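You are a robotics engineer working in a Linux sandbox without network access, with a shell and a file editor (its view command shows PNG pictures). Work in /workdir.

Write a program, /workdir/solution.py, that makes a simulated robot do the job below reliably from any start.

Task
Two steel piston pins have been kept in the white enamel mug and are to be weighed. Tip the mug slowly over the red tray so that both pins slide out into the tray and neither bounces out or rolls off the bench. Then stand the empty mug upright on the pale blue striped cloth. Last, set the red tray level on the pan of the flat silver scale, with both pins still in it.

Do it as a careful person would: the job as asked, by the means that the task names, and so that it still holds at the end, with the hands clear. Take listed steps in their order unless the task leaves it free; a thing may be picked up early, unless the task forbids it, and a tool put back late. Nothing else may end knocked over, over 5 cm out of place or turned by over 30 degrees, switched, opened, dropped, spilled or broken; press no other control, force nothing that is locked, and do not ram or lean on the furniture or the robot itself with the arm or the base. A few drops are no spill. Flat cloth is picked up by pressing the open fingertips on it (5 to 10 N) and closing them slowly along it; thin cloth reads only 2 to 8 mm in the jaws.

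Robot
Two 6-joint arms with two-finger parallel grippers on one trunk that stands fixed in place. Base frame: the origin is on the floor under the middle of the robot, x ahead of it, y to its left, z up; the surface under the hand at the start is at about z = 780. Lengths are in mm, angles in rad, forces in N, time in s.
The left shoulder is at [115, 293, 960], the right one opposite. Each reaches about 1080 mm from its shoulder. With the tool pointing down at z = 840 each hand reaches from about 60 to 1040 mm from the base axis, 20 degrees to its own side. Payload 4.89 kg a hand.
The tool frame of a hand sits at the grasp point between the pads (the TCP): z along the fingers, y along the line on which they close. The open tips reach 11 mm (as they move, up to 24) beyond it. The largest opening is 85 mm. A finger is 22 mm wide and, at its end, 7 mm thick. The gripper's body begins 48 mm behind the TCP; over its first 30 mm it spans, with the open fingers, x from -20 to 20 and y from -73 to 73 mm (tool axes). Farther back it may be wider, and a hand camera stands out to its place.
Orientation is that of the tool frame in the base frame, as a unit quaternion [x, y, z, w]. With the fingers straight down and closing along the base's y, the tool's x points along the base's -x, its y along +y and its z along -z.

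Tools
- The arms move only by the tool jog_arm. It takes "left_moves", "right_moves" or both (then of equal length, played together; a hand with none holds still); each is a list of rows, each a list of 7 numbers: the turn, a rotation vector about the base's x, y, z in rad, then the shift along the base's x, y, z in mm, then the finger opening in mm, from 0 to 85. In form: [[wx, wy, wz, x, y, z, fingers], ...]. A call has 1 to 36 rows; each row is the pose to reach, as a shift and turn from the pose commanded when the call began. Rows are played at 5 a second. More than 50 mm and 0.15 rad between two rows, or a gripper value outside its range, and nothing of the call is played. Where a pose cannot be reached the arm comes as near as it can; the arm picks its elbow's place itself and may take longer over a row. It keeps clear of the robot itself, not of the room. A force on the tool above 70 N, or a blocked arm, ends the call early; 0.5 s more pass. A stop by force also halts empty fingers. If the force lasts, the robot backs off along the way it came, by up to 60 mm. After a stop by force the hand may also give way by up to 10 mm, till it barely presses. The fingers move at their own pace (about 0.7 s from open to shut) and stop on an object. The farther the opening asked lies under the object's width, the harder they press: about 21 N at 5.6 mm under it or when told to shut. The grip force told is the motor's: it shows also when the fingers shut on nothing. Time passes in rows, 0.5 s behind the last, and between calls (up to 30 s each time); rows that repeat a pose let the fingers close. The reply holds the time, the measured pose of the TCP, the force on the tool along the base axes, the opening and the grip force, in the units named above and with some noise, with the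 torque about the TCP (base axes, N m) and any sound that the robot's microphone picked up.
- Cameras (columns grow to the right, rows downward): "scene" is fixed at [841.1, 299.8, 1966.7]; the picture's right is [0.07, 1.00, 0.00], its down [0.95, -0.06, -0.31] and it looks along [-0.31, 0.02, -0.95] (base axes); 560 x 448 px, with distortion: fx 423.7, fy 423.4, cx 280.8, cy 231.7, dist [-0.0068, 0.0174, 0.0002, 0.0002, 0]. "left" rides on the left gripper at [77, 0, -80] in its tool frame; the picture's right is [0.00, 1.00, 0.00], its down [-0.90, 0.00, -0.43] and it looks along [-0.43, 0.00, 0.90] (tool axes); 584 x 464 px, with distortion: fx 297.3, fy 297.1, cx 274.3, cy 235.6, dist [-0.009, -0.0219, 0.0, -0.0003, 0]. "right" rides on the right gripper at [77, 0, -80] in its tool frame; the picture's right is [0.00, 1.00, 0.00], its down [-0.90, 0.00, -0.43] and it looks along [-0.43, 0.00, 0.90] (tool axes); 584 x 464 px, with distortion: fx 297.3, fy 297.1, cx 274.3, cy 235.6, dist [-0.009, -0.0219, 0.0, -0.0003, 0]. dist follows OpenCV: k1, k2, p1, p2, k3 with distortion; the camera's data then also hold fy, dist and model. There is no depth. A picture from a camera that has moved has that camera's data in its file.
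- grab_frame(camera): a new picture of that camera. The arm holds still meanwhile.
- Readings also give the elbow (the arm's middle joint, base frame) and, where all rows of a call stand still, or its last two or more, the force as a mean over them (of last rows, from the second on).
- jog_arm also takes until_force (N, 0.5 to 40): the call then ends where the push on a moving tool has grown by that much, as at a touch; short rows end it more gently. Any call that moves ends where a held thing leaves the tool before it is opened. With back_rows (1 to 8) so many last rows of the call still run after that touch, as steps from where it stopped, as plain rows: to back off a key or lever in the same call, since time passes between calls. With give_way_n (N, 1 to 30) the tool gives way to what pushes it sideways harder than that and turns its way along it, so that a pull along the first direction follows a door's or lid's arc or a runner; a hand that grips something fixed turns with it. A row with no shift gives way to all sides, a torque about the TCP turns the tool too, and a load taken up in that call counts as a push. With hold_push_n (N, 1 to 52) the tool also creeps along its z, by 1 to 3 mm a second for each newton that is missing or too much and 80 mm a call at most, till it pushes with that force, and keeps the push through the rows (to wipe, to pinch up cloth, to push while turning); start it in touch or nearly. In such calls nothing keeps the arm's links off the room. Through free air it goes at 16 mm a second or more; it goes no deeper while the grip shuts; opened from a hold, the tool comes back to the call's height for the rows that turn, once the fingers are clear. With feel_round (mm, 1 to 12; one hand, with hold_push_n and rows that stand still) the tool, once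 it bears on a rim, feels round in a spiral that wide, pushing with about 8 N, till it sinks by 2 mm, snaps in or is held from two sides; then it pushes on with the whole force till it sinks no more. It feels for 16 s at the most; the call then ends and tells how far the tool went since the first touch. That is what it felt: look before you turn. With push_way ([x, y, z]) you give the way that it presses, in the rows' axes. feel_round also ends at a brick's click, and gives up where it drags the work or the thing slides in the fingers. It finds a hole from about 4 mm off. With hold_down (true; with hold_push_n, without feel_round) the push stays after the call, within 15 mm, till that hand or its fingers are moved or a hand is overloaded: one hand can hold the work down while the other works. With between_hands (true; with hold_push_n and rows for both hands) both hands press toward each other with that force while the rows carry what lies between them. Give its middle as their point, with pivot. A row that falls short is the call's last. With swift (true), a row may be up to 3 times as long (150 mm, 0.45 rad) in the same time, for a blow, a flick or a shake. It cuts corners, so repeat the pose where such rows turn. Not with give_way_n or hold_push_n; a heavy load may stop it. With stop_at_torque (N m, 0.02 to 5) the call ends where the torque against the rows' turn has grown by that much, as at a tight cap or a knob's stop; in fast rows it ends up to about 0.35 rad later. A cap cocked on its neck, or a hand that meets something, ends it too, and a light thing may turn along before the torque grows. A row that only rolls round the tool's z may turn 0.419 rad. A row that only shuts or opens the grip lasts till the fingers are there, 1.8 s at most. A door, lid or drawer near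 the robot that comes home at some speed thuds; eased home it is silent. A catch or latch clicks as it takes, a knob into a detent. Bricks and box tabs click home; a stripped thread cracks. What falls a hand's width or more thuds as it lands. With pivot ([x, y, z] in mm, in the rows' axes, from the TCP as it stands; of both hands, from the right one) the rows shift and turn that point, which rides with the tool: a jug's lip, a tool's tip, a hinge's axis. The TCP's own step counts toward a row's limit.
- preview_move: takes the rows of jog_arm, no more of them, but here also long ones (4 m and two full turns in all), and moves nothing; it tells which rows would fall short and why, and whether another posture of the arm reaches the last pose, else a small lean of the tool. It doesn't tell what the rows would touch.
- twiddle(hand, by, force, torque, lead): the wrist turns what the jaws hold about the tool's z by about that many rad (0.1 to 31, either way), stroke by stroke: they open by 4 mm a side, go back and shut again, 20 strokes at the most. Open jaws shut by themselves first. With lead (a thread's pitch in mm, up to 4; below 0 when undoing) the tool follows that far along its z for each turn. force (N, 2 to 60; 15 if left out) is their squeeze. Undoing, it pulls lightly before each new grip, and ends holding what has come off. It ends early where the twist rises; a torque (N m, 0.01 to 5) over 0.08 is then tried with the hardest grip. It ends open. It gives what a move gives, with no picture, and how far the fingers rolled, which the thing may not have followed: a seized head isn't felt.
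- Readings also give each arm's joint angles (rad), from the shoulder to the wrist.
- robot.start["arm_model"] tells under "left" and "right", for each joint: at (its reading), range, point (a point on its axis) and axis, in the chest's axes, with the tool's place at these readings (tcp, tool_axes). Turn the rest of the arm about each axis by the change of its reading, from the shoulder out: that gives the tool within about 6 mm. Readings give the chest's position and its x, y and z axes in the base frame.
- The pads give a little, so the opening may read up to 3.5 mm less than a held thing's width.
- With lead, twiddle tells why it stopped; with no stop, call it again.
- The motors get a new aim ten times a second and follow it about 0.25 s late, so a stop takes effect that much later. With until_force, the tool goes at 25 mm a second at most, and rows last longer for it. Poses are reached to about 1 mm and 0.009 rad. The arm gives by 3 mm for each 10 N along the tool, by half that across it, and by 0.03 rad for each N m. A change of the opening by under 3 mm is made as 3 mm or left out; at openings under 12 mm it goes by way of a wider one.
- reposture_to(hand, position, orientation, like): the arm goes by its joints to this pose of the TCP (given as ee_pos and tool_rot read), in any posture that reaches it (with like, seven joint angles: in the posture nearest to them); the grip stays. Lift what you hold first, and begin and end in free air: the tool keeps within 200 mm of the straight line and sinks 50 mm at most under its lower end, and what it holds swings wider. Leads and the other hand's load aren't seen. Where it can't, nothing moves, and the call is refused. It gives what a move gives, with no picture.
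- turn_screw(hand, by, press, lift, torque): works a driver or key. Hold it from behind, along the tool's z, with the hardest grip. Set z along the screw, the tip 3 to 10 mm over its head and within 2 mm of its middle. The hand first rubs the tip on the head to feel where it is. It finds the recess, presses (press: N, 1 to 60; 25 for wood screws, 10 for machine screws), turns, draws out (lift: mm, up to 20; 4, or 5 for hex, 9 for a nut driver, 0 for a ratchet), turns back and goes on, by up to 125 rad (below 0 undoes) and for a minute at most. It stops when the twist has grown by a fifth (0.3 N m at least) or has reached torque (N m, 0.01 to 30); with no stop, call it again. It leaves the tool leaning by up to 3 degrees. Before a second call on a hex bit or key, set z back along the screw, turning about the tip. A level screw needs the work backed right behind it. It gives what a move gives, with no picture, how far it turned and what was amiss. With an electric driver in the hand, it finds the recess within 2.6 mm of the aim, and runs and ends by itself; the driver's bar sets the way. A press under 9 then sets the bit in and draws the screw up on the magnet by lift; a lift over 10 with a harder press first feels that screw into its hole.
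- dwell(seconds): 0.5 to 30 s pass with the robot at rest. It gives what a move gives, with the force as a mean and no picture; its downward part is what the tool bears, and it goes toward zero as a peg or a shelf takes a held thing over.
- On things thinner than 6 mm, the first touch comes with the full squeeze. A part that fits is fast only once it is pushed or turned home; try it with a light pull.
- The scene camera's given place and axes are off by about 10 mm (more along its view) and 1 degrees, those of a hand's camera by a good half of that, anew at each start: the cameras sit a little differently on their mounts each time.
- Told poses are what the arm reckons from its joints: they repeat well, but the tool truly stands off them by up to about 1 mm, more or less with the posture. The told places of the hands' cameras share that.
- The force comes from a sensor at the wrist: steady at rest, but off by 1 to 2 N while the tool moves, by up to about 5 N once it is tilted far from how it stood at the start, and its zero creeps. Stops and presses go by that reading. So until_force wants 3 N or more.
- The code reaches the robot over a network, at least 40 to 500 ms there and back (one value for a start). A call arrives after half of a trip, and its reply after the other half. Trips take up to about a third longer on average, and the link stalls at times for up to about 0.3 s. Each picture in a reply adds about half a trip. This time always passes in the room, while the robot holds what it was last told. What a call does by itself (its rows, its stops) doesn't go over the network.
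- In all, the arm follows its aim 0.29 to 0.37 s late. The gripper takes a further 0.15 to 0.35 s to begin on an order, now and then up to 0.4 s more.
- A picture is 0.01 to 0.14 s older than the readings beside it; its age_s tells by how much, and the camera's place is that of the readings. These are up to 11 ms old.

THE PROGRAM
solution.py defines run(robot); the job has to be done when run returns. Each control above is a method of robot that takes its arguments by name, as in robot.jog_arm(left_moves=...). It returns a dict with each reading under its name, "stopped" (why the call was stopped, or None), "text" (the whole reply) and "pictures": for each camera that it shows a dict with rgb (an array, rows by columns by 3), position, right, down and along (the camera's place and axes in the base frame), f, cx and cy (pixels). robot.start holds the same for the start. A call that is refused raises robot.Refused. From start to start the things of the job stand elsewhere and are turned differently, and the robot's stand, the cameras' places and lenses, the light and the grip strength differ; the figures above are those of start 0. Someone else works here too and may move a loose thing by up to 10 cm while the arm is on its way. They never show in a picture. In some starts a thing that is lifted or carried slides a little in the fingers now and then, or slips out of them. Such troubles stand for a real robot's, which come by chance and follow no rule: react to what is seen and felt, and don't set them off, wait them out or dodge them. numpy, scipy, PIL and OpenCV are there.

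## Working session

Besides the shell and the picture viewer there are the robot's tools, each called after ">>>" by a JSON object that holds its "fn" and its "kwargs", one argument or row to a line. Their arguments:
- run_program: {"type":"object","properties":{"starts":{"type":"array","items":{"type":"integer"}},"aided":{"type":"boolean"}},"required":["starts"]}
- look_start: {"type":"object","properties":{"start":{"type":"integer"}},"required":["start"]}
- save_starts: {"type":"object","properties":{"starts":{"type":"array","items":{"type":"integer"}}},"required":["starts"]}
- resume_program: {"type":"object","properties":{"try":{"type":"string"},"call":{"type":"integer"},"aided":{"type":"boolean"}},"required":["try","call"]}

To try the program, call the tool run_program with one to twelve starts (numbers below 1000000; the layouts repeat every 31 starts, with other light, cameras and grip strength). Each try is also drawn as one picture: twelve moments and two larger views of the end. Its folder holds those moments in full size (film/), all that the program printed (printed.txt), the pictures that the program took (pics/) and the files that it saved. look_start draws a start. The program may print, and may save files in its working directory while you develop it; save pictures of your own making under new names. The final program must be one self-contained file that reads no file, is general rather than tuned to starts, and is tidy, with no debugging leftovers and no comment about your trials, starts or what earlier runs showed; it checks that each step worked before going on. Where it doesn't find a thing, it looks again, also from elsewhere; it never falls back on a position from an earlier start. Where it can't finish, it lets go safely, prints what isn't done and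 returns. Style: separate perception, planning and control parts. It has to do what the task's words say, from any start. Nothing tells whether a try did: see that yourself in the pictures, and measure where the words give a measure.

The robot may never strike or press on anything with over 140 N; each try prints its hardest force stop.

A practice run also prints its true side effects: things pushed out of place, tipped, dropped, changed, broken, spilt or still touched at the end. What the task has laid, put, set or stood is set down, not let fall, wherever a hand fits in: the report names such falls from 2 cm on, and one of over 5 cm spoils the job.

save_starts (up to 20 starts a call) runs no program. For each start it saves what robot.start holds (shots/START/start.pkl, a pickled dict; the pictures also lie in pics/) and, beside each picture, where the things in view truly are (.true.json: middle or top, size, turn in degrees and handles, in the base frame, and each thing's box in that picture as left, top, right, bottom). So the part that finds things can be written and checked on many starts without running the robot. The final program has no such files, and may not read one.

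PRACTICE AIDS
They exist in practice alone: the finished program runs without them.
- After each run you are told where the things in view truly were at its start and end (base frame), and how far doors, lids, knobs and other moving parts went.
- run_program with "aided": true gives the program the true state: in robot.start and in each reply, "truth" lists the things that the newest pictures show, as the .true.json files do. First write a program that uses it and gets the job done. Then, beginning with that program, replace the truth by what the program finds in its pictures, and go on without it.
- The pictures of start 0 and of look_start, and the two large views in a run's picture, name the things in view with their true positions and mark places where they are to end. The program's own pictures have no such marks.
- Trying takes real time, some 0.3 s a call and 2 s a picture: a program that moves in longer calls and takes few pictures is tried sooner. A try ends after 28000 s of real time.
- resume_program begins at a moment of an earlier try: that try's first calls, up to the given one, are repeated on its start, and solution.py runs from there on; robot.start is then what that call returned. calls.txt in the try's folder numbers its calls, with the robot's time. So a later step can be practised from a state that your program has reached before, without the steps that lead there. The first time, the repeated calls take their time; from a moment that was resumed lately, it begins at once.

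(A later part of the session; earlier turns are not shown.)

```bash
cd /workdir && ls -la . dev tools && cat dev/0_head.py
```

```text
.:
total 52
drwxr-xr-x  9 agent agent  4096 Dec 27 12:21 .
drwxr-xr-x 22 root  root   4096 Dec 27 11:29 ..
drwxr-xr-x  2 agent agent  4096 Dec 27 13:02 dev
drwxr-xr-x  2 agent agent  4096 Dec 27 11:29 pics
drwxr-xr-x 15 agent agent  4096 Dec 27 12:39 runs
drwxr-xr-x 22 agent agent  4096 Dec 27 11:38 shots
-rw-r--r--  1 agent agent 15183 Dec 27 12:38 solution.py
drwxr-xr-x  3 agent agent  4096 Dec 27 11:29 start0
drwxr-xr-x  2 agent agent  4096 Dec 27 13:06 tools
drwxr-xr-x  2 agent agent  4096 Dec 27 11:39 view

dev:
total 64
drwxr-xr-x 2 agent agent  4096 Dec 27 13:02 .
drwxr-xr-x 9 agent agent  4096 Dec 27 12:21 ..
-rw-r--r-- 1 agent agent  4990 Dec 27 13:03 0_head.py
-rw-r--r-- 1 agent agent 17899 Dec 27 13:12 1_see.py
-rw-r--r-- 1 agent agent  9864 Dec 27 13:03 2_plan.py
-rw-r--r-- 1 agent agent  7001 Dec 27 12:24 collect.py
-rw-r--r-- 1 agent agent  2685 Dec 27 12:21 kin.py
-rw-r--r-- 1 agent agent  1147 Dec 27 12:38 probe.py

tools:
total 88
drwxr-xr-x 2 agent agent 4096 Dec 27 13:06 .
drwxr-xr-x 9 agent agent 4096 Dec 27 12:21 ..
-rw-r--r-- 1 agent agent  554 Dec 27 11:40 cams.py
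-rw-r--r-- 1 agent agent  748 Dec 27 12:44 dump.py
-rw-r--r-- 1 agent agent 1500 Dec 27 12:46 feas.py
-rw-r--r-- 1 agent agent  413 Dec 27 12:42 lay.py
-rw-r--r-- 1 agent agent 2166 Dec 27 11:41 lib0.py
-rw-r--r-- 1 agent agent 1284 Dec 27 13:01 load.py
-rw-r--r-- 1 agent agent 1354 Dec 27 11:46 meas.py
-rw-r--r-- 1 agent agent  549 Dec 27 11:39 mont.py
-rw-r--r-- 1 agent agent  616 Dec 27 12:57 mounts.pkl
-rw-r--r-- 1 agent agent  914 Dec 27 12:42 probe_an.py
-rw-r--r-- 1 agent agent  968 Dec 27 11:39 summ.py
-rw-r--r-- 1 agent agent 2107 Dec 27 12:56 t_ba.py
-rw-r--r-- 1 agent agent 1121 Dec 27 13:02 t_cal.py
-rw-r--r-- 1 agent agent  630 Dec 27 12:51 t_col.py
-rw-r--r-- 1 agent agent  829 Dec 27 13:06 t_held.py
-rw-r--r-- 1 agent agent 1015 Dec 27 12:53 t_mug.py
-rw-r--r-- 1 agent agent 1609 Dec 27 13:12 t_rest.py
-rw-r--r-- 1 agent agent 2006 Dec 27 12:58 t_shape.py
-rw-r--r-- 1 agent agent 1052 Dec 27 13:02 v2.py
-rw-r--r-- 1 agent agent  505 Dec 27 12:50 v_mug.py
"""Tip two piston pins from a mug into a tray, stand the mug on a cloth, set the tray on a scale.

The left hand does the work. Lengths are in mm and angles in degrees unless stated.
A tool pose is [x, y, z, heading, pitch, roll]: heading is the compass direction of the
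camera side of the hand, and a positive pitch points the fingers toward that direction.
"""
from dataclasses import dataclass, field
from itertools import product
from typing import Callable

import cv2
import numpy as np
from scipy.spatial.transform import Rotation

# ======================================================================================
# The things and their sizes
# ======================================================================================

BENCH = 780.0
CLUTTER_TOP = BENCH + 90.0

MUG_HEIGHT = 80.0
MUG_RADIUS = 40.0
MUG_RIM = 43.0
RIM_EDGE = 41.7
RIM_LEVEL = 77.4
HANDLE_HALF_WIDTH = 7.0
HANDLE_OUTLINE = np.array([[45, 70], [53, 73], [62, 71], [70, 64], [74, 52], [72, 41],
                           [65, 31], [54, 23], [42, 18]], float)

TRAY_HEIGHT = 45.0
TRAY_FLOOR = 4.0
TRAY_RIM = np.array([110.0, 65.0])
TRAY_FLANGE = np.array([113.2, 68.2])
TRAY_FOOT = np.array([103.0, 58.0])
TRAY_INSIDE = np.array([100.0, 55.0])
TRAY_WALL = 57.0

PIN_RADIUS = 13.0
PIN_LENGTH = 66.0
PIN_WEIGHT = 2.0
TRAY_WEIGHT = 1.3

CLOTH_HALF = 100.0
SCALE_HALF = np.array([110.0, 84.5])
SCALE_TOP = BENCH + 18.0
PAN_OFFSET = 18.0
TARE_BUTTON = np.array([-86.0, -55.0])

CAMERA_PLACE = np.array([77.0, 0.0, -80.0])
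CAMERA_LEAN = 25.5

X, Y, Z = np.eye(3)


@dataclass
class Thing:
    """Where a thing stands: its middle on the bench and the direction of its own x axis."""
    xy: np.ndarray
    yaw: float = 0.0

    def to_base(self, local):
        points = np.array(local, float)
        points[..., :2] = points[..., :2] @ turn(Z, self.yaw)[:2, :2].T + self.xy
        return points

    def to_local(self, points):
        return (np.asarray(points, float)[..., :2] - self.xy) @ turn(Z, self.yaw)[:2, :2]

    def distance(self, other):
        return float(np.linalg.norm(self.xy - other.xy))


@dataclass
class MugGrip:
    """The mug in the fingers. In the mug's frame z is its axis and x the hand's heading."""
    tcp: np.ndarray
    pitch: float
    handle: float


def turn(axis, degrees):
    x, y, z = axis
    cross = np.array([[0.0, -z, y], [z, 0.0, -x], [-y, x, 0.0]])
    angle = np.radians(degrees)
    return np.eye(3) + np.sin(angle) * cross + (1 - np.cos(angle)) * cross @ cross


def wrap(degrees, period=360.0):
    return (degrees + period / 2) % period - period / 2


def direction(degrees):
    angle = np.radians(degrees)
    return np.stack([np.cos(angle), np.sin(angle)], -1)


def bearing(vector):
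    return float(np.degrees(np.arctan2(vector[1], vector[0])))


def tool_axes(pose):
    return turn(Z, pose[3]) @ turn(Y, -pose[4]) @ turn(X, pose[5]) @ np.diag([1.0, -1.0, -1.0])


def from_tool(points, pose):
    return points @ tool_axes(pose).T + pose[:3]


def shifted(pose, shift):
    return pose + np.r_[shift, 0, 0, 0]


def grid(*choices):
    return np.array(list(product(*choices)), float)


def circle(radius, z, count=24):
    return np.c_[radius * direction(np.arange(count) * 360.0 / count), np.full(count, z)]


def rounded_box(half, corner, z):
    """Points round a rectangle with rounded corners."""
    ends = np.array([[1, 1], [-1, 1], [-1, -1], [1, -1], [1, 1]]) * half
    square = np.vstack([np.linspace(a, b, 20, endpoint=False) for a, b in zip(ends, ends[1:])])
    core = np.clip(square, corner - half, half - corner)
    outward = (square - core) / np.linalg.norm(square - core, axis=1)[:, None]
    return np.c_[core + corner * outward, np.full(len(core), z)]


def box_distance(points, half, corner=0.0):
    """Signed distance of plane points from a rectangle with rounded corners."""
    out = np.abs(points) - (half - corner)
    return np.linalg.norm(np.maximum(out, 0), axis=-1) + np.minimum(out.max(-1), 0) - corner


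def gripper_parts(opening):
    """Convex parts of the gripper, as corner points in the tool frame."""
    gap = opening / 2
    tip = 11 + 13 * np.sqrt(max(1 - opening / 85, 0))
    parts = [grid((-20, 20), (-42, 42), (-78, -48))]
    for side in (-1, 1):
        parts.append(grid((-12, 12), (side * gap, side * (gap + 8)), (tip - 38, tip)))
        parts.append(np.vstack([
            grid((-20, 20), (side * gap, side * (gap + 24)), (tip - 34,)),
            grid((-20, 20), (side * 10, side * max(gap + 31, 62)), (-78, -48))]))
    return parts


def mug_parts(handle):
    """Body and handle of the mug, as points in the mug's frame."""
    body = [circle(MUG_RADIUS, z) for z in (0, 19, 38, 57)] + [circle(MUG_RIM, z) for z in (76, 80)]
    strap = [[r, side * HANDLE_HALF_WIDTH, z] for r, z in HANDLE_OUTLINE for side in (-1, 1)]
    return [np.vstack(body), np.array(strap) @ turn(Z, handle).T]


def mug_in_tool(points, grip):
    return (points - grip.tcp) @ tool_axes([0, 0, 0, 0, grip.pitch, 0])
```

```bash
cd /workdir && cat dev/1_see.py
```

```text
# ======================================================================================
# Perception
# ======================================================================================

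WORKSPACE = np.array([[140.0, -260.0], [1060.0, 1100.0]])
MOUNT_SPREAD = np.array([5.0, 5.0, 12.0, 0.6, 0.6, 0.6])

MUG_SHAPE = circle(RIM_EDGE, RIM_LEVEL, 60)[None]
TRAY_SHAPE = np.array([rounded_box(TRAY_FLANGE, 14, TRAY_HEIGHT - 0.4),
                       rounded_box(TRAY_FLANGE, 14, TRAY_HEIGHT - 4.4),
                       rounded_box(TRAY_FOOT - 1, 8, 1)])
SCALE_SHAPE = rounded_box(SCALE_HALF, 21, SCALE_TOP - BENCH - 3)[None]


class Camera:
    """Place and lens of a camera. The mount error is a shift and a turn in its own axes."""

    def __init__(self, picture, mount):
        told = Rotation.from_matrix(np.array([picture[k] for k in ("right", "down", "along")]).T)
        self.position = picture["position"] + told.apply(mount[:3])
        self.axes = (told * Rotation.from_rotvec(np.radians(mount[3:]))).as_matrix()
        self.focal = np.array([picture["f"], picture.get("fy", picture["f"])])
        self.centre = np.array([picture["cx"], picture["cy"]])
        self.dist = picture.get("dist", np.zeros(5))

    def project(self, points):
        local = (points - self.position) @ self.axes
        x, y = np.moveaxis(local[..., :2] / np.maximum(local[..., 2:], 1.0), -1, 0)
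        k1, k2, p1, p2, k3 = self.dist
        r2 = np.minimum(x * x + y * y, 1.9)
        radial = 1 + r2 * (k1 + r2 * (k2 + r2 * k3))
        bent = [x * radial + 2 * p1 * x * y + p2 * (r2 + 2 * x * x),
                y * radial + 2 * p2 * x * y + p1 * (r2 + 2 * y * y)]
        return np.stack(bent, -1) * self.focal + self.centre


class View(Camera):
    """A picture, split into lightness and redness, and where the given convex parts hide it."""

    def __init__(self, picture, mount=np.zeros(6), blockers=()):
        super().__init__(picture, mount)
        self.picture = picture
        self.rgb = cv2.GaussianBlur(np.asarray(picture["rgb"], np.float32), (0, 0), 0.7)
        red, green, blue = np.moveaxis(self.rgb, -1, 0)
        self.light = (red + green) / 2 + 8
        self.red = np.maximum(red - np.maximum(green, blue), 0)
        self.red_share = self.red / (red + 15)
        warmth = np.log((np.minimum(red, 1.25 * green) + 8) / (blue + 8))
        self.pale = np.log(green + 8) + 3 * np.clip(warmth, -0.6, 0.3) - 4 * np.maximum(self.red_share - 0.25, 0)
        free = np.full(red.shape, 255, np.uint8)
        for part in blockers:
            ahead = part[(part - self.position) @ self.axes[:, 2] > 5]
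            cv2.fillConvexPoly(free, cv2.convexHull(self.project(ahead).astype(np.int32)), 0)
        self.free = cv2.erode(free, np.ones((7, 7)), borderValue=0).astype(np.float32) / 255

    def at(self, channel, points):
        return sample(channel, self.project(points))

    def sees(self, points):
        return self.at(self.free, points) > 0.9


class TopView:
    """A view redrawn as from straight above, true to scale at one height, in a thing's frame."""

    def __init__(self, view, z, bounds=WORKSPACE, step=2.0, frame=Thing(np.zeros(2))):
        self.view, self.step, self.origin = view, step, bounds[0]
        xs, ys = np.meshgrid(*(np.arange(a, b + step / 2, step) for a, b in bounds.T))
        self.grid = np.stack([xs, ys], -1)
        self.pixels = view.project(frame.to_base(np.dstack([xs, ys, np.full_like(xs, z)])))
        self.seen = self.draw(view.free) > 0.9

    def draw(self, channel):
        return sample(channel, self.pixels)

    def disc(self, outer, inner=-1.0):
        count = int(outer / self.step)
        radius = np.hypot(*np.mgrid[-count:count + 1, -count:count + 1]) * self.step
        return ((radius <= outer) & (radius > inner)).astype(np.uint8)

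    def mean(self, image, stencil):
        """The mean of the image under the stencil, for every place of it. Unseen parts count as 0."""
        return cv2.filter2D((image.T * self.seen.T).T, -1, (stencil / stencil.sum()).astype(np.float32),
                            borderType=cv2.BORDER_CONSTANT)

    def search(self, reach, yaws, score):
        """The best place and direction. score gets the points round a place, in the thing's frame."""
        count = int(reach / self.step)
        around = np.dstack(np.mgrid[-count:count + 1, -count:count + 1][::-1]) * self.step
        scores = np.array([score(Thing(np.zeros(2), yaw).to_local(around)) for yaw in yaws])
        turned, row, column = np.unravel_index(scores.argmax(), scores.shape)
        return Thing(self.grid[row, column], float(yaws[turned])), float(scores.max())


def sample(channel, pixels):
    maps = np.atleast_2d(pixels).astype(np.float32)
    values = cv2.remap(channel, maps.reshape(len(maps), -1, 2), None, cv2.INTER_LINEAR)
    return values.reshape(pixels.shape[:-1] + channel.shape[2:])


def robust_fit(misfit, start, expected, spread, outlier):
    """Values that make the pixel misfits small, held loosely to what is expected."""
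    values = start
    for _ in range(6):
        error = misfit(values)
        slopes = np.stack([misfit(values + step) - error for step in np.diag(spread / 1000)], 1) * 1000
        weighted = slopes.T / (1 + (error / outlier) ** 2) / 4
        gradient = weighted @ error + (values - expected) / spread
        values = values - spread * np.linalg.solve(weighted @ slopes + np.eye(len(values)), gradient)
    return values


@dataclass
class Sighting:
    """A model's outline laid on the edges in a picture."""
    picture: dict
    outline: Callable
    values: np.ndarray
    spread: np.ndarray
    chosen: tuple = ()
    edges: np.ndarray = None
    normals: np.ndarray = None
    visible: float = 0.0
    match: float = 0.0

    def misfit(self, camera, values):
        return np.sum((camera.project(self.outline(values)[self.chosen]) - self.edges) * self.normals, 1)

    def thing(self):
        return Thing(self.values[:2].copy(), self.values[2])


def fit_outline(view, channel, outline, guess, spread, reaches):
    """Move a model until its outline lies where the channel falls off outward.

    outline(values) gives closed curves, one above the other; the outermost in the picture counts.
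    """
    guess = np.array(guess, float)
    fit = Sighting(view.picture, outline, guess, spread)
    for reach in reaches:
        curves = view.project(outline(fit.values))
        normals = (np.roll(curves[0], -1, 0) - np.roll(curves[0], 1, 0))[:, ::-1] * [1, -1]
        normals /= np.linalg.norm(normals, axis=1)[:, None] + 1e-9
        normals *= np.sign(np.sum(normals * (curves[0] - curves[0].mean(0))))
        index = np.arange(len(normals))
        layer = np.sum(curves * normals, -1).argmax(0)
        steps = np.arange(-reach - 1, reach + 1.1, 0.25)
        lines = curves[layer, index][:, None] + steps[:, None] * normals[:, None]
        profile = sample(channel, lines)
        fall = profile[:, :-8] - profile[:, 8:]
        visible = sample(view.free, lines).min(1) > 0.9
        good = visible & (fall.max(1) > 5)
        if good.sum() < 12:
            return Sighting(view.picture, outline, guess, spread)
        fit.chosen, fit.normals = (layer[good], index[good]), normals[good]
        fit.edges = lines[index, fall.argmax(1) + 4][good]
        fit.values = robust_fit(lambda values: fit.misfit(view, values), fit.values, guess, spread, reach / 3)
    fit.visible = visible.mean()
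    fit.match = np.sum(np.abs(fit.misfit(view, fit.values)) < 0.75 * reaches[-1]) / visible.sum()
    return fit


def fit_standing(view, channel, shape, guess, reaches, surface=BENCH, yaw_spread=30.0, height_spread=0.0):
    """Fit place, direction and height of a thing that stands level."""
    def outline(values):
        return Thing(values[:2], values[2]).to_base(shape) + values[3] * Z

    return fit_outline(view, channel, outline, np.r_[guess.xy, guess.yaw, surface],
                       np.array([50, 50, yaw_spread, height_spread]) + 1e-3, reaches)


def calibrate(groups, mount):
    """The mount error with which each group of sightings shows its thing at one place on the bench."""
    def misfit(values):
        return np.concatenate([one.misfit(Camera(one.picture, values[:6]), np.r_[place, BENCH])
                               for group, place in zip(groups, values[6:].reshape(-1, 3)) for one in group])

    places = np.concatenate([group[-1].values[:3] for group in groups])
    spread = np.concatenate([MOUNT_SPREAD] + [group[-1].spread[:3] for group in groups])
    return robust_fit(misfit, np.r_[mount, places], np.r_[np.zeros(6), places], spread, 2.0)[:6]


def rim_contrast(view, place):
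    """How much darker the mug's rim is than its lining, for each way that place() puts the mug."""
    lining, rim = (place(circle(RIM_EDGE + out, RIM_LEVEL, 36)) for out in (-1.5, 1.5))
    contrast = np.log((view.at(view.light, lining) + 1) / (view.at(view.light, rim) + 1))
    return (np.clip(contrast, -0.1, 0.35) * view.sees(rim)).mean(1)


def sight_mug(view, xy, span=24.0, depth_span=0.0):
    """The rim of the mug standing near this place, or None. depth_span allows for a mount error."""
    across = np.arange(-span, span + 0.1, 1.5)
    places = grid(across, across, np.arange(-depth_span, depth_span + 0.1, 6.0)) + np.r_[xy, BENCH]
    best = places[rim_contrast(view, lambda rim: rim + places[:, None]).argmax()]
    fit = fit_standing(view, view.light, MUG_SHAPE, Thing(best[:2]), (3, 2), best[2], 0.0, depth_span)
    return fit if fit.match > 0.75 and fit.visible > 0.6 else None


def sight_held_mug(view, pose, last):
    """How the mug sits in the fingers, from its rim; None if the rim is not there."""
    def place(points, values):
        x, y, z, pitch = np.moveaxis(values[..., None, :], -1, 0)
        along, up = points[:, 0] - x, points[:, 2] - z
        cos, sin = np.cos(np.radians(pitch)), np.sin(np.radians(pitch))
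        tool = np.broadcast_arrays(along * cos + up * sin, y - points[:, 1], along * sin - up * cos)
        return from_tool(np.stack(tool, -1), pose)

    def fit_from(start):
        return fit_outline(view, view.light, lambda values: place(MUG_SHAPE[0], values)[None],
                           start, np.array([10, 3, 10, 10]), (10, 8, 6, 4, 3))

    fit = fit_from(np.r_[last.tcp, last.pitch])
    if fit.match < 0.9:
        grips = grid(np.arange(-36, 6, 2.0), [0], np.arange(38, 82, 2.0), np.arange(34, 110, 3.0))
        order = np.argsort(-rim_contrast(view, lambda rim: place(rim, grips)))
        fit = max((fit_from(grips[k]) for k in order[:12:3]), key=lambda one: one.match)
    if fit.match < 0.8 or fit.visible < 0.5:
        return None
    return MugGrip(fit.values[:3] * [1, 0, 1], fit.values[3], last.handle)


def handle_direction(view, xy):
    """The direction in which a bright strap stands out from the mug, and how clearly."""
    across = np.array([-14, -11, -5, -2.5, 0, 2.5, 5, 11, 14])
    strap = np.array([[[r, y, BENCH + z] for y in across] for r, z in HANDLE_OUTLINE[1:4]])
    yaws = np.arange(-180, 180, 1.5)
    points = np.einsum("aij,rwj->arwi", Rotation.from_euler("z", yaws, True).as_matrix(), strap) + np.r_[xy, 0]
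    light = np.log(view.at(view.light, points) + 1).mean(1)
    beside = np.maximum(light[:, :2].mean(1), light[:, -2:].mean(1))
    contrast = (light[:, 2:-2].mean(1) - beside) * view.sees(points).all((1, 2))
    return yaws[contrast.argmax()], contrast.max()


def mug_guesses(view):
    """Places where a pale disc of the mug's size stands on plain ground, the likeliest first."""
    top = TopView(view, BENCH + RIM_LEVEL, step=3.0)
    pale, seen = top.draw(view.pale), top.seen.astype(np.float32)

    def mean(outer, inner):
        ring = top.disc(outer, inner).astype(np.float32)
        return cv2.filter2D(pale * seen, -1, ring) / (cv2.filter2D(seen, -1, ring) + 1)

    response = (mean(38, 22) - mean(58, 46)) * cv2.erode(top.seen.astype(np.uint8), top.disc(36))
    peaks = (response == cv2.dilate(response, top.disc(40))) & (response > 0.2)
    scored = [max((mug_likeness(view, xy + shift) for shift in towards_rim(view, xy)), key=lambda e: e[0])
              for xy in top.grid[peaks]]
    return sorted(scored, key=lambda entry: -entry[0])


def towards_rim(view, xy):
    """Shifts from the middle of the mug's outline toward its rim, which leans away in a picture."""
    lean = (xy - view.position[:2]) * MUG_HEIGHT / (view.position[2] - BENCH)
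    return [lean * share for share in (0.0, 0.25, 0.5)]


def mug_likeness(view, xy):
    """How well a pale round body with a handle stands out from the ground at this place."""
    def ring(radius, z):
        return circle(radius, BENCH + z, 36) + np.r_[xy, 0]

    body = np.vstack([ring(MUG_RADIUS + 9, MUG_HEIGHT), ring(MUG_RADIUS + 9, 0)])
    around = cv2.convexHull(view.project(body).astype(np.float32))[:, 0]
    around = around[sample(view.free, around) > 0.9]
    if len(around) < 20:
        return 0.0, xy
    low, high = np.percentile(sample(view.pale, around), (25, 85))
    inside = np.vstack([ring(22, RIM_LEVEL), ring(32, RIM_LEVEL)])
    step = np.percentile(view.at(view.pale, inside), 15) - high
    if step < 0:
        return 0.0, xy
    return min(step / (high - low + 0.3), 1.5) * handle_direction(view, xy)[1], xy


def tray_guess(view, last=None, surface=BENCH):
    """Where the tray covers the most red and the least else, or None. Part of it may be hidden."""
    top = TopView(view, surface + TRAY_HEIGHT - 5, around(last, 260), 4.0)
    evidence = np.where(top.draw(view.red_share) > 0.3, 1.0, -1.0).astype(np.float32)
    moved = 0 if last is None else np.linalg.norm(top.grid - last.xy, axis=-1) * 1e-4
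    tray, cover = top.search(135, np.arange(0, 180, 5),
                             lambda points: top.mean(evidence, box_distance(points, TRAY_FLANGE) < 0) - moved)
    if last is not None:
        tray.yaw = last.yaw + wrap(tray.yaw - last.yaw, 180)
    return tray if cover > 0.2 else None


def sight_tray(view, guess, surface=BENCH):
    """The tray's outline near the guess, or None unless a side and an end of it show."""
    rough = fit_standing(view, 200 * np.clip(view.red_share, 0.15, 0.35), TRAY_SHAPE, guess, (14, 7, 4), surface)
    fit = fit_standing(view, view.red, TRAY_SHAPE, rough.thing(), (3, 2.5), surface)
    if fit.match < 0.7:
        return None
    on_edge = np.abs(fit.misfit(view, fit.values)) < 2
    ends, sides = (np.abs(TRAY_SHAPE[0, fit.chosen[1][on_edge], :2]) > TRAY_FLANGE - 1).sum(0)
    return fit if ends >= 7 and sides >= 7 else None


def around(thing, reach):
    return WORKSPACE if thing is None else thing.xy + np.array([[-reach], [reach]])


def bright_rectangle(view, z, half, last=None):
    """Where something of this size is brighter than its ground on every side. One may be hidden."""
    top = TopView(view, z, around(last, 260), 4.0)
    light = np.log(top.draw(view.light) + 1)
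    light_and_share = np.dstack([light, np.ones_like(light)])

    def weakest_side(points):
        steps = []
        for axis, sign in product((0, 1), (1, -1)):
            beside = np.abs(points[..., 1 - axis]) < half[1 - axis] - 20
            out = sign * points[..., axis] - half[axis]
            inner, outer = (top.mean(light_and_share, beside & (np.abs(out - middle) < 7)) for middle in (-9, 9))
            step = inner[..., 0] / (inner[..., 1] + 1e-4) - outer[..., 0] / (outer[..., 1] + 1e-4)
            steps.append(np.where(np.minimum(inner[..., 1], outer[..., 1]) > 0.25, step, np.inf))
        hidden = np.isinf(steps).sum(0)
        return np.minimum(np.min(steps, 0), 3) * np.select([hidden == 0, hidden == 1], [1.0, 0.8])

    yaws = np.arange(0, 90 if half[0] == half[1] else 180, 6)
    return top.search(np.linalg.norm(half) + 5, yaws, weakest_side)


def stripes(view, thing):
    """How strongly fine lines vary the colour over the middle of a thing."""
    top = TopView(view, BENCH + 1, np.array([[-60.0, -60.0], [60.0, 60.0]]), 2.0, thing)
    red = np.log(top.draw(view.rgb)[..., 0] + 8)
    fine = np.ma.array(red - cv2.medianBlur(red, 5), mask=~top.seen)
    return max(np.ma.median(fine, axis).std() for axis in (0, 1))


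def find_cloth(view, last=None):
    cloth, contrast = bright_rectangle(view, BENCH + 1, np.full(2, CLOTH_HALF), last)
    return cloth, contrast, stripes(view, cloth)


def find_scale(view, last=None):
    """The scale, its x axis pointing from the display toward the pan."""
    guess, contrast = bright_rectangle(view, SCALE_TOP, SCALE_HALF, last)
    fit = fit_standing(view, view.light, SCALE_SHAPE, guess, (8, 4, 2.5))
    scale = fit.thing()
    spots = [np.vstack([circle(radius, SCALE_TOP, 8) for radius in radii]) + np.r_[TARE_BUTTON, 0]
             for radii in ((4, 7), (15, 17))]
    dark = []
    for yaw in (scale.yaw, scale.yaw + 180):
        button, lid = (np.median(view.at(view.light, Thing(scale.xy, yaw).to_base(spot))) for spot in spots)
        dark.append(np.log((lid + 1) / (button + 1)))
    scale.yaw += 180 * int(np.argmax(dark))
    return scale, contrast, fit.match, max(dark), min(dark)


def find_pins(view, tray, surface=BENCH):
    """The pins lying in the tray, in the tray's frame."""
    top = TopView(view, surface + TRAY_FLOOR + PIN_RADIUS + 5, np.array([-1, 1])[:, None] * TRAY_INSIDE, 1.5, tray)
    share = top.draw(view.red_share)
    steel = np.clip(1.6 - 2 * share / np.percentile(share[top.seen], 60), 0, 1).astype(np.float32)
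    half = np.array([PIN_LENGTH / 2, PIN_RADIUS])
    pins = []
    for _ in range(3):
        pin, cover = top.search(40, np.arange(0, 180, 6), lambda points: (
            top.mean(steel, box_distance(points, half - [2, 5]) < 0)
            - 0.3 * top.mean(steel, np.abs(box_distance(points, half) - 1) < 2.5)))
        pins.append((pin,cover))
        steel[box_distance(pin.to_local(top.grid), half) < 0] = 0
    return pins
```

```bash
cd /workdir && cat dev/2_plan.py
```

```text
# ======================================================================================
# Planning
# ======================================================================================

ELBOW_MOST = 2.735
TRAVEL_Z = BENCH + 220.0
MUG_CARRY = TRAY_HEIGHT + 20.0
POUR_BEGINS = 90.0
POUR_ENDS = 122.0
POUR_UTMOST = 138.0
LIP_LOWEST = 29.0
TRAY_GRIP_DEEP = 32.0
TRAY_GRIP_SHALLOW = 57.0
TRAY_OPENING = 17.0


def between(poses, step, turn_step):
    """Poses along the straight legs through the given ones, without the first."""
    out = []
    for a, b in zip(poses, poses[1:]):
        count = int(np.ceil(max(np.linalg.norm(b[:3] - a[:3]) / step,
                                np.linalg.norm(b[3:] - a[3:]) / turn_step, 1e-6)))
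        out += [a + (b - a) * k / count for k in range(1, count + 1)]
    return out


class ArmModel:
    """Kinematics of one arm, to tell beforehand whether a path can be followed."""

    def __init__(self, start, side):
        model = start["arm_model"][side]
        chest, origin = np.array(start["chest axes"]).T, np.array(start["chest position"])
        self.used = [i for i, axis in enumerate(model["axis"]) if np.linalg.norm(axis) > 0.5]
        self.home = np.array(model["at"])[self.used]
        self.limits = np.array(model["range"])[self.used]
        self.points = np.array(model["point"])[self.used] @ chest.T + origin
        axes = np.array(model["axis"])[self.used] @ chest.T
        self.axes = axes / np.linalg.norm(axes, axis=1)[:, None]
        self.tcp = chest @ model["tcp"] + origin
        self.tool = Rotation.from_matrix(chest @ np.array(model["tool_axes"]).T).as_matrix()

    def forward(self, joints):
        rotation, shift, points, axes = np.eye(3), np.zeros(3), [], []
        for point, axis, angle in zip(self.points, self.axes, np.degrees(joints - self.home)):
            points.append(rotation @ point + shift)
            axes.append(rotation @ axis)
            rotation = rotation @ turn(axis, angle)
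            shift = points[-1] - rotation @ point
        return np.array(points), np.array(axes), rotation @ self.tcp + shift, rotation @ self.tool

    def solve(self, pose, joints):
        """Joint angles near the given ones for the pose; None if cramped or out of reach."""
        wanted = tool_axes(pose)
        for _ in range(12):
            points, axes, tcp, tool = self.forward(joints)
            error = np.r_[(pose[:3] - tcp) / 300, Rotation.from_matrix(wanted @ tool.T).as_rotvec()]
            if np.abs(error).max() < 4e-3:
                return joints if self.at_ease(joints, points, tcp) else None
            jacobian = np.hstack([np.cross(axes, tcp - points) / 300, axes]).T
            step = np.linalg.solve(jacobian.T @ jacobian + 1e-4 * np.eye(6), jacobian.T @ error)
            joints = joints + step * min(1.0, 0.5 / np.abs(step).max())
        return None

    def at_ease(self, joints, points, tcp):
        hand = np.linspace(points[5], tcp, 5)
        return bool(np.all((joints > self.limits[:, 0] + 0.04) & (joints < self.limits[:, 1] - 0.04))
                    and joints[2] < ELBOW_MOST
                    and abs(np.sin(joints[4])) > 0.2
                    and points[3:5, 2].min() > CLUTTER_TOP + 40
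                    and np.linalg.norm(hand - points[1], axis=1).min() > 165
                    and np.linalg.norm(hand[:, :2] - points[0, :2], axis=1).min() > 215)

    def follow(self, poses, joints):
        """Joint angles at the end of the path, or None if it cannot be followed."""
        for pose in between(poses, 80.0, 15.0):
            joints = self.solve(pose, joints)
            if joints is None:
                return None
        return joints

    def headings(self, heading, xy):
        """The heading, give or take a full turn, as the wrist can take it over this place."""
        middle = bearing(xy[:2] - self.points[0, :2]) + 195.0
        nearest = middle + wrap(heading - middle)
        return [h for h in (nearest, nearest - 360, nearest + 360) if abs(h - middle) < 215]


def plan_route(arm, here, joints, goal, then=(), height=TRAVEL_Z):
    """Waypoints over the clutter to the goal such that the poses after it can be followed too."""
    up, over = here.copy(), goal.copy()
    up[2], over[2] = max(here[2], height), max(goal[2], height)
    upright = np.array([1, 1, 1, 1, 0, 0])
    for route in ([up, over, goal], [up, up * upright, over * upright, over, goal]):
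        if arm.follow([here, *route, *then], joints) is not None:
            return route
    return None


def viewpoint(target, heading, distance, slant=0.0):
    """Pose from which the hand camera sees the target above the fingers, slant off plumb."""
    pose = np.array([0, 0, 0, heading, slant + CAMERA_LEAN - 14.0, 0], float)
    sight = np.r_[np.sin(np.radians(slant)) * direction(heading), -np.cos(np.radians(slant))]
    pose[:3] = target - distance * sight - tool_axes(pose) @ CAMERA_PLACE
    return pose


def nominal_grip(pitch, handle):
    """Round the body, low enough to pass under the rim and short enough to spare the palm."""
    fingers = tool_axes([0, 0, 0, 0, pitch, 0])[:, 2]
    return MugGrip(np.array([0.0, 0.0, 49.0]) - 5.0 * fingers, pitch, handle)


def mug_pose(grip, point, place, heading, tilt=0.0):
    """Tool pose that brings a point of the held mug to a place, the mug tipped forward by tilt."""
    tcp = place + turn(Z, heading) @ turn(Y, tilt) @ (grip.tcp - point)
    return np.r_[tcp, heading, grip.pitch - tilt, 0.0]


def standing_pose(grip, xy, heading, lift=0.0):
    return mug_pose(grip, np.zeros(3), np.r_[xy, BENCH + lift], heading)


def backed_off(pose, distance):
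    return shifted(pose, -distance * tool_axes(pose)[:, 2])


def hand_points(opening):
    """Points on the outside of the gripper, its camera and its mount, in the tool frame."""
    camera = CAMERA_PLACE + grid((-14, 14), (-22, 0, 22), (-25, 8))
    mount = [circle(radius, z, 12) for radius, z in ((36, -85), (39, -110), (42, -140), (45, -190))]
    return np.vstack(gripper_parts(opening) + mount + [camera])


def mug_grasps(arm, mug, tray):
    """Grips and their poses, best first. The handle has to point away from the palm."""
    for handle, pitch in product((0, 18, -18, 36, -36, 52, -52), (68, 62, 56)):
        grip = nominal_grip(pitch, handle)
        for heading in arm.headings(mug.yaw - handle, mug.xy):
            pose = standing_pose(grip, mug.xy, heading)
            points = hand_points(85) @ tool_axes(pose).T + pose[:3]
            swept = np.vstack([points - k * tool_axes(pose)[:, 2] for k in (0, 15, 30, 45)])
            near_tray = box_distance(tray.to_local(swept), TRAY_RIM) < 12
            if not np.any(near_tray & (swept[:, 2] < BENCH + TRAY_HEIGHT + 5)):
                yield grip, pose


def pour_pose(grip, tray, lip_xy, heading, tilt, least=LIP_LOWEST):
    """The lowest pose, with the lip over its place, at which mug and hand clear the tray."""
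    lip = np.array([MUG_RIM, 0.0, MUG_HEIGHT])
    pose = mug_pose(grip, lip, np.r_[lip_xy, BENCH], heading, tilt)
    mug = mug_in_tool(np.vstack(mug_parts(grip.handle)), grip) @ tool_axes(pose).T + pose[:3]
    inside = box_distance(tray.to_local(mug), TRAY_INSIDE) < -6
    mug_needs = BENCH + np.where(inside, TRAY_FLOOR, TRAY_HEIGHT) + 5 - mug[:, 2]
    hand = hand_points(2 * MUG_RADIUS) @ tool_axes(pose).T + pose[:3]
    hand_needs = BENCH + TRAY_HEIGHT + 5 - hand[:, 2]
    return shifted(pose, Z * max(mug_needs.max(), hand_needs.max(), least))


@dataclass
class Pour:
    """A way of pouring: the heading on arrival, and the heading and lip place while tipping."""
    arrival: float
    heading: float
    lip_local: np.ndarray

    def pose(self, grip, tray, tilt, least=LIP_LOWEST):
        return pour_pose(grip, tray, tray.to_base(self.lip_local), self.heading, tilt, least)

    def approach(self, grip, tray):
        """Upright over the tray, tipped until the hand hangs plumb, turned along the tray."""
        upright = standing_pose(grip, tray.xy, self.arrival, MUG_CARRY)
        turned = self.pose(grip, tray, grip.pitch, least=135.0)
        plumb = turned.copy()
        plumb[3] = self.arrival
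        return [upright, plumb, turned]


def plan_pour(arm, grip, tray, here, joints):
    """Pour along the tray as nearly as the wrist allows, so that the pins land at its middle."""
    for skew, end in product((0, 8, -8, 16, -16, 24, -24, 32, -32,40,-40,50,-50,60,-60,75,-75,90), (0, 180)):
        lip_local = -30.0 * direction(end + skew)
        for heading in arm.headings(tray.yaw + end + skew, tray.xy):
            for arrival in (here[3], 270.0, 240.0, 180.0):
                pour = Pour(arrival, heading, lip_local)
                approach = pour.approach(grip, tray)
                plumb_joints = arm.follow([here, *approach[:2]], joints)
                if plumb_joints is None:
                    continue
                tipping = [pour.pose(grip, tray, tilt) for tilt in (POUR_BEGINS, 110, POUR_ENDS + 4)]
                if arm.follow([*approach[1:], *tipping], plumb_joints) is not None:
                    return pour
                break
    return None


@dataclass
class TrayGrip:
    """The hand on a long wall of the tray: the place along it, which wall, and how deep."""
    along: float
    side: int
    height: float
    flip: float = 0.0

    def pose(self, tray, surface, tilt=0.0):
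        """Tool pose for the tray on a surface, the held wall raised by tilting about the far edge."""
        hinge = np.array([self.along, -self.side * TRAY_FOOT[1], 0.0])
        held = np.array([self.along, self.side * TRAY_WALL, self.height])
        local = hinge + turn(X, self.side * tilt) @ (held - hinge)
        roll = self.side * tilt * np.cos(np.radians(self.flip))
        return np.r_[tray.to_base(local[:2]), surface + local[2], tray.yaw + self.flip, 0.0, roll]
```

```bash
cd /workdir && cat dev/collect.py; cat tools/load.py
```

```text
import pickle
class Hand:
    def __init__(s,robot,side):
        s.robot=robot; s.side=side; s.reply=robot.start; s.opening=85.; s.pose=np.array([0,0,0,180.,0,0]); s.take(robot.start)
    def take(s,reply,expected=None):
        s.reply=reply
        s.axes=Rotation.from_quat(reply[s.side+'_tool_rot']).as_matrix()
        h,p,r=Rotation.from_matrix(s.axes@np.diag([1.,-1,-1])).as_euler('ZYX',degrees=True)
        ref=s.pose[3] if expected is None else expected
        s.pose=np.r_[reply[s.side+'_ee_pos'],ref+wrap(h-ref),-p,r]
    def move(s,way,step=40,ts=7,**kw):
        rows=between([s.pose,*way],step,ts)
        while rows:
            n=min(len(rows),24); ch,rows=rows[:n],rows[n:]
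            rr=[[*Rotation.from_matrix(tool_axes(p)@s.axes.T).as_rotvec().tolist(),*(p[:3]-s.pose[:3]).tolist(),s.opening] for p in ch]
            rep=s.robot.jog_arm(**{s.side+'_moves':rr},**kw)
            s.take(rep,ch[-1][3])
            if rep['stopped']: print('STOP',rep['time_s'],rep['stopped'],'w',rep[s.side+'_grip_width']); return False
            if np.abs(s.pose-ch[-1]).max()>3: print('OFF',s.pose,ch[-1],rep['text'])
            if 'sound' in rep['text'] or 'heard' in rep['text']: print([l for l in rep['text'].split('\n') if 'sound' in l or 'heard' in l])
        return True
    def grip(s,w):
        s.opening=float(w); s.take(s.robot.jog_arm(**{s.side+'_moves':[[0,0,0,0,0,0,s.opening]]}))
def run(robot):
    np.set_printoptions(precision=1,suppress=True)
    log=[]
    try: job(robot,log)
    finally: pickle.dump(log,open('log.pkl','wb'))
def job(robot,log):
    L=Hand(robot,'left'); R=Hand(robot,'right'); arm=ArmModel(robot.start,'left'); known={}; shown={}
    def note(tag,cam,rep):
        pins=[t for t in rep['truth'] if 'piston pin' in t['name']]
        for t in rep['truth']: known[t['name']]=t
        if pins: known['pins']=pins
        log.append(dict(tag=tag,cam=cam,pic=rep['pictures'][cam],truth=rep['truth'],known=dict(known),pose=L.pose.copy(),opening=L.reply['left_grip_width']))
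        s=''
        for t in rep['truth']:
            if any(k in t['name'] for k in ('mug','red reject','piston pin','rag','scale pan')):
                s+=' | %s %s y%s t%s'%(t['name'].split()[-1],[int(v) for v in t.get('centre',t.get('top'))],t.get('yaw',''),t.get('tilt',''))
        print(tag,L.reply['time_s'],'w',L.reply['left_grip_width'],'F',L.reply['left_contact_force'][2],s)
    def look(tag,cam='left'): note(tag,cam,robot.grab_frame(camera=cam))
    def q(): return np.array(L.reply['left_joint angles'])[arm.used]
    def travel(goal,**kw):
        r=plan_route(arm,L.pose,q(),goal,**kw)
        if r is None: print('NO ROUTE',goal); return False
        return L.move(r)
    def mug():
        t=known['enamel mug']; return Thing(np.array(t['centre'][:2])-15.5*direction(t['yaw']),t['yaw'])
    def tray():
        t=known['red reject tray']; return Thing(np.array(t['centre'][:2]),t['yaw'])
    def cloth(): return Thing(np.array(known['cotton rag']['centre'][:2]))
    def pan(): return Thing(np.array(known['bench scale pan']['top'][:2]))
    note('start','left',robot.start)
    R.move([np.array([420,-420,1180,180,0,0.])])
    travel(np.array([430,450,1200,180,0,0.])); look('over'); look('scene','scene')
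    m=np.r_[mug().xy,830]
    travel(viewpoint(np.r_[pan().xy-[18,0],798],180,330)); look('scale')
    travel(viewpoint(np.r_[tray().xy,810],180,330)); look('tray')
    travel(viewpoint(m,140,300,0)); look('cal1')
    travel(viewpoint(m,230,300,-15)); look('cal2')
    travel(viewpoint(m,320,300,0)); look('cal3')
    travel(viewpoint(m,270,300,25)); look('cal4')
    travel(viewpoint(np.r_[mug().xy,860],270,200,0)); look('mugtop')
    for grip,pose in mug_grasps(arm,mug(),tray()):
        r=plan_route(arm,L.pose,q(),backed_off(pose,80),then=[pose],height=BENCH+170)
        if r: break
    print('grasp',grip,pose)
    L.move(r); look('pregrasp')
    pose=standing_pose(grip,mug().xy,pose[3])
    L.move([backed_off(pose,30)],20); L.move([pose],5,until_force=8); look('ingrasp'); L.grip(0); look('gripped')
    L.move([shifted(pose,Z*20)],5); look('lifted')
    L.move([shifted(pose,Z*MUG_CARRY)],12); look('lifted2')
    if L.reply['left_grip_width']<70: return
    pour=plan_pour(arm,grip,tray(),L.pose,q()); print(pour,tray())
    a=pour.approach(grip,tray())
    L.move(a[:1],25); look('arrive'); L.move(a[1:],20,5); look('turned')
    if L.reply['left_grip_width']<70: return
    L.move([pour.pose(grip,tray(),POUR_BEGINS,70),pour.pose(grip,tray(),98)],10,3); look('t98')
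    L.move([pour.pose(grip,tray(),t) for t in np.arange(100,POUR_ENDS+1,2)],5,0.7); look('tend')
    L.move([shifted(L.pose,Z*60)],8); look('tup')
    L.move([a[2]],20,6); look('back'); L.move(a[1::-1],30,7); look('upright')
    p=standing_pose(grip,cloth().xy,pour.arrival,MUG_CARRY)
    print('cloth reach',arm.follow([L.pose,p,shifted(p,-Z*MUG_CARRY)],q()))
    L.move([backed_off(p,120)*[1,1,0,1,1,1]+[0,0,p[2]+40,0,0,0]],30); look('cloth')
    p=standing_pose(grip,cloth().xy,pour.arrival,0)
    L.move([shifted(p,Z*MUG_CARRY),shifted(p,Z*12)],20); L.move([shifted(p,-Z*6)],2.5,until_force=4); look('set')
    L.grip(85); L.move([backed_off(L.pose,90)],15); look('released')
    travel(viewpoint(np.r_[pan().xy-[18,0],798],180,300)); look('scale2')
    t=tray(); t.yaw=arm.headings(t.yaw,t.xy)[0]; 
    if abs(t.yaw-225)>90: t.yaw-=180*np.sign(t.yaw-225)
    travel(viewpoint(np.r_[t.xy,800],t.yaw,270)); look('pins')
    t.xy=tray().xy
    P=t.to_local(np.array([p['centre'] for p in known['pins']])); print('pins',P,[wrap(p['yaw']+90-t.yaw,180) for p in known['pins']])
    side=-1 if P[:,1].max()>-P[:,1].min() else 1
    g=TrayGrip(P[:,0].sum()*1.7/4.7,side,TRAY_GRIP_SHALLOW); L.opening=TRAY_OPENING
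    travel(shifted(g.pose(t,BENCH),Z*40),height=BENCH+130); look('pretray')
    L.move([g.pose(t,BENCH)],8,until_force=6); L.grip(0)
    L.move([g.pose(t,BENCH,6)],2,1); L.take(robot.dwell(seconds=1)); look('tilt1'); L.move([g.pose(t,BENCH)],2,1); L.grip(TRAY_OPENING); look('flat')
    P=t.to_local(np.array([p['centre'] for p in known['pins']])); print('pins',P,[wrap(p['yaw']+90-t.yaw,180) for p in known['pins']])
    g=TrayGrip(P[:,0].sum()*1.7/4.7,side,TRAY_GRIP_DEEP)
    L.move([g.pose(t,BENCH+25)],8);L.move([g.pose(t,BENCH)],5,until_force=6); L.grip(0)
    L.move([g.pose(t,BENCH,3),g.pose(t,BENCH+15,3)],3,1); look('traylift')
    L.move([g.pose(t,BENCH+110,3)],12); look('traylift2')
    if L.reply['left_grip_width']<2: return
    s=Thing(pan().xy,90+180*np.round((t.yaw-90)/180)); s.yaw=min(max(s.yaw,90),270)
    print('place',t.yaw,s.yaw,arm.follow([L.pose,g.pose(s,BENCH+110,3),g.pose(s,SCALE_TOP)],q()))
    L.move([g.pose(s,BENCH+110,3)],20,3); look('overscale')
    L.move([g.pose(s,SCALE_TOP+10)],10,1); L.move([g.pose(s,SCALE_TOP-8)],2.5,until_force=6); look('onscale')
    L.grip(TRAY_OPENING); L.move([shifted(L.pose,Z*60)],10); L.opening=85
    travel(viewpoint(np.r_[s.xy,820],s.yaw,300)); look('final'); look('finalscene','scene')
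import pickle,glob,json,sys,time
from scipy.optimize import least_squares
exec(open('dev/0_head.py').read()+open('dev/1_see.py').read()+open('dev/2_plan.py').read())
np.set_printoptions(precision=1,suppress=True,linewidth=220)
def blockers(e):
    if e['cam']=='scene' or e.get('pose') is None: return []
    return [from_tool(p,e['pose']) for p in gripper_parts(e['opening'])]
def shots():
    for s in range(20):
        st=pickle.load(open(f'shots/{s}/start.pkl','rb')); k={}
        for f in glob.glob(f'shots/{s}/pics/*.true.json'):
            d=json.load(open(f)); d=d if isinstance(d,list) else d['things']
            for t in d: k[t['name']]=t
        for cam in ('scene','left'):
            pose=None if cam=='scene' else np.r_[st['left_ee_pos'],180,0,0]
            yield dict(run='s%d'%s,tag='start',cam=cam,pic=st['pictures'][cam],known=k,pose=pose,opening=85)
def logs(pat='runs/008*'):
    for d in sorted(glob.glob(pat)):
        for e in pickle.load(open(d+'/log.pkl','rb')):
            e['run']=d.split('_start')[-1]; yield e
def true_mug(e):
    t=e['known']['enamel mug']; return Thing(np.array(t['centre'][:2])-15.3*direction(t['yaw']),t['yaw'])
def true_tray(e):
    t=e['known'].get('red reject tray'); return t and Thing(np.array(t['centre'][:2]),t['yaw'])
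```

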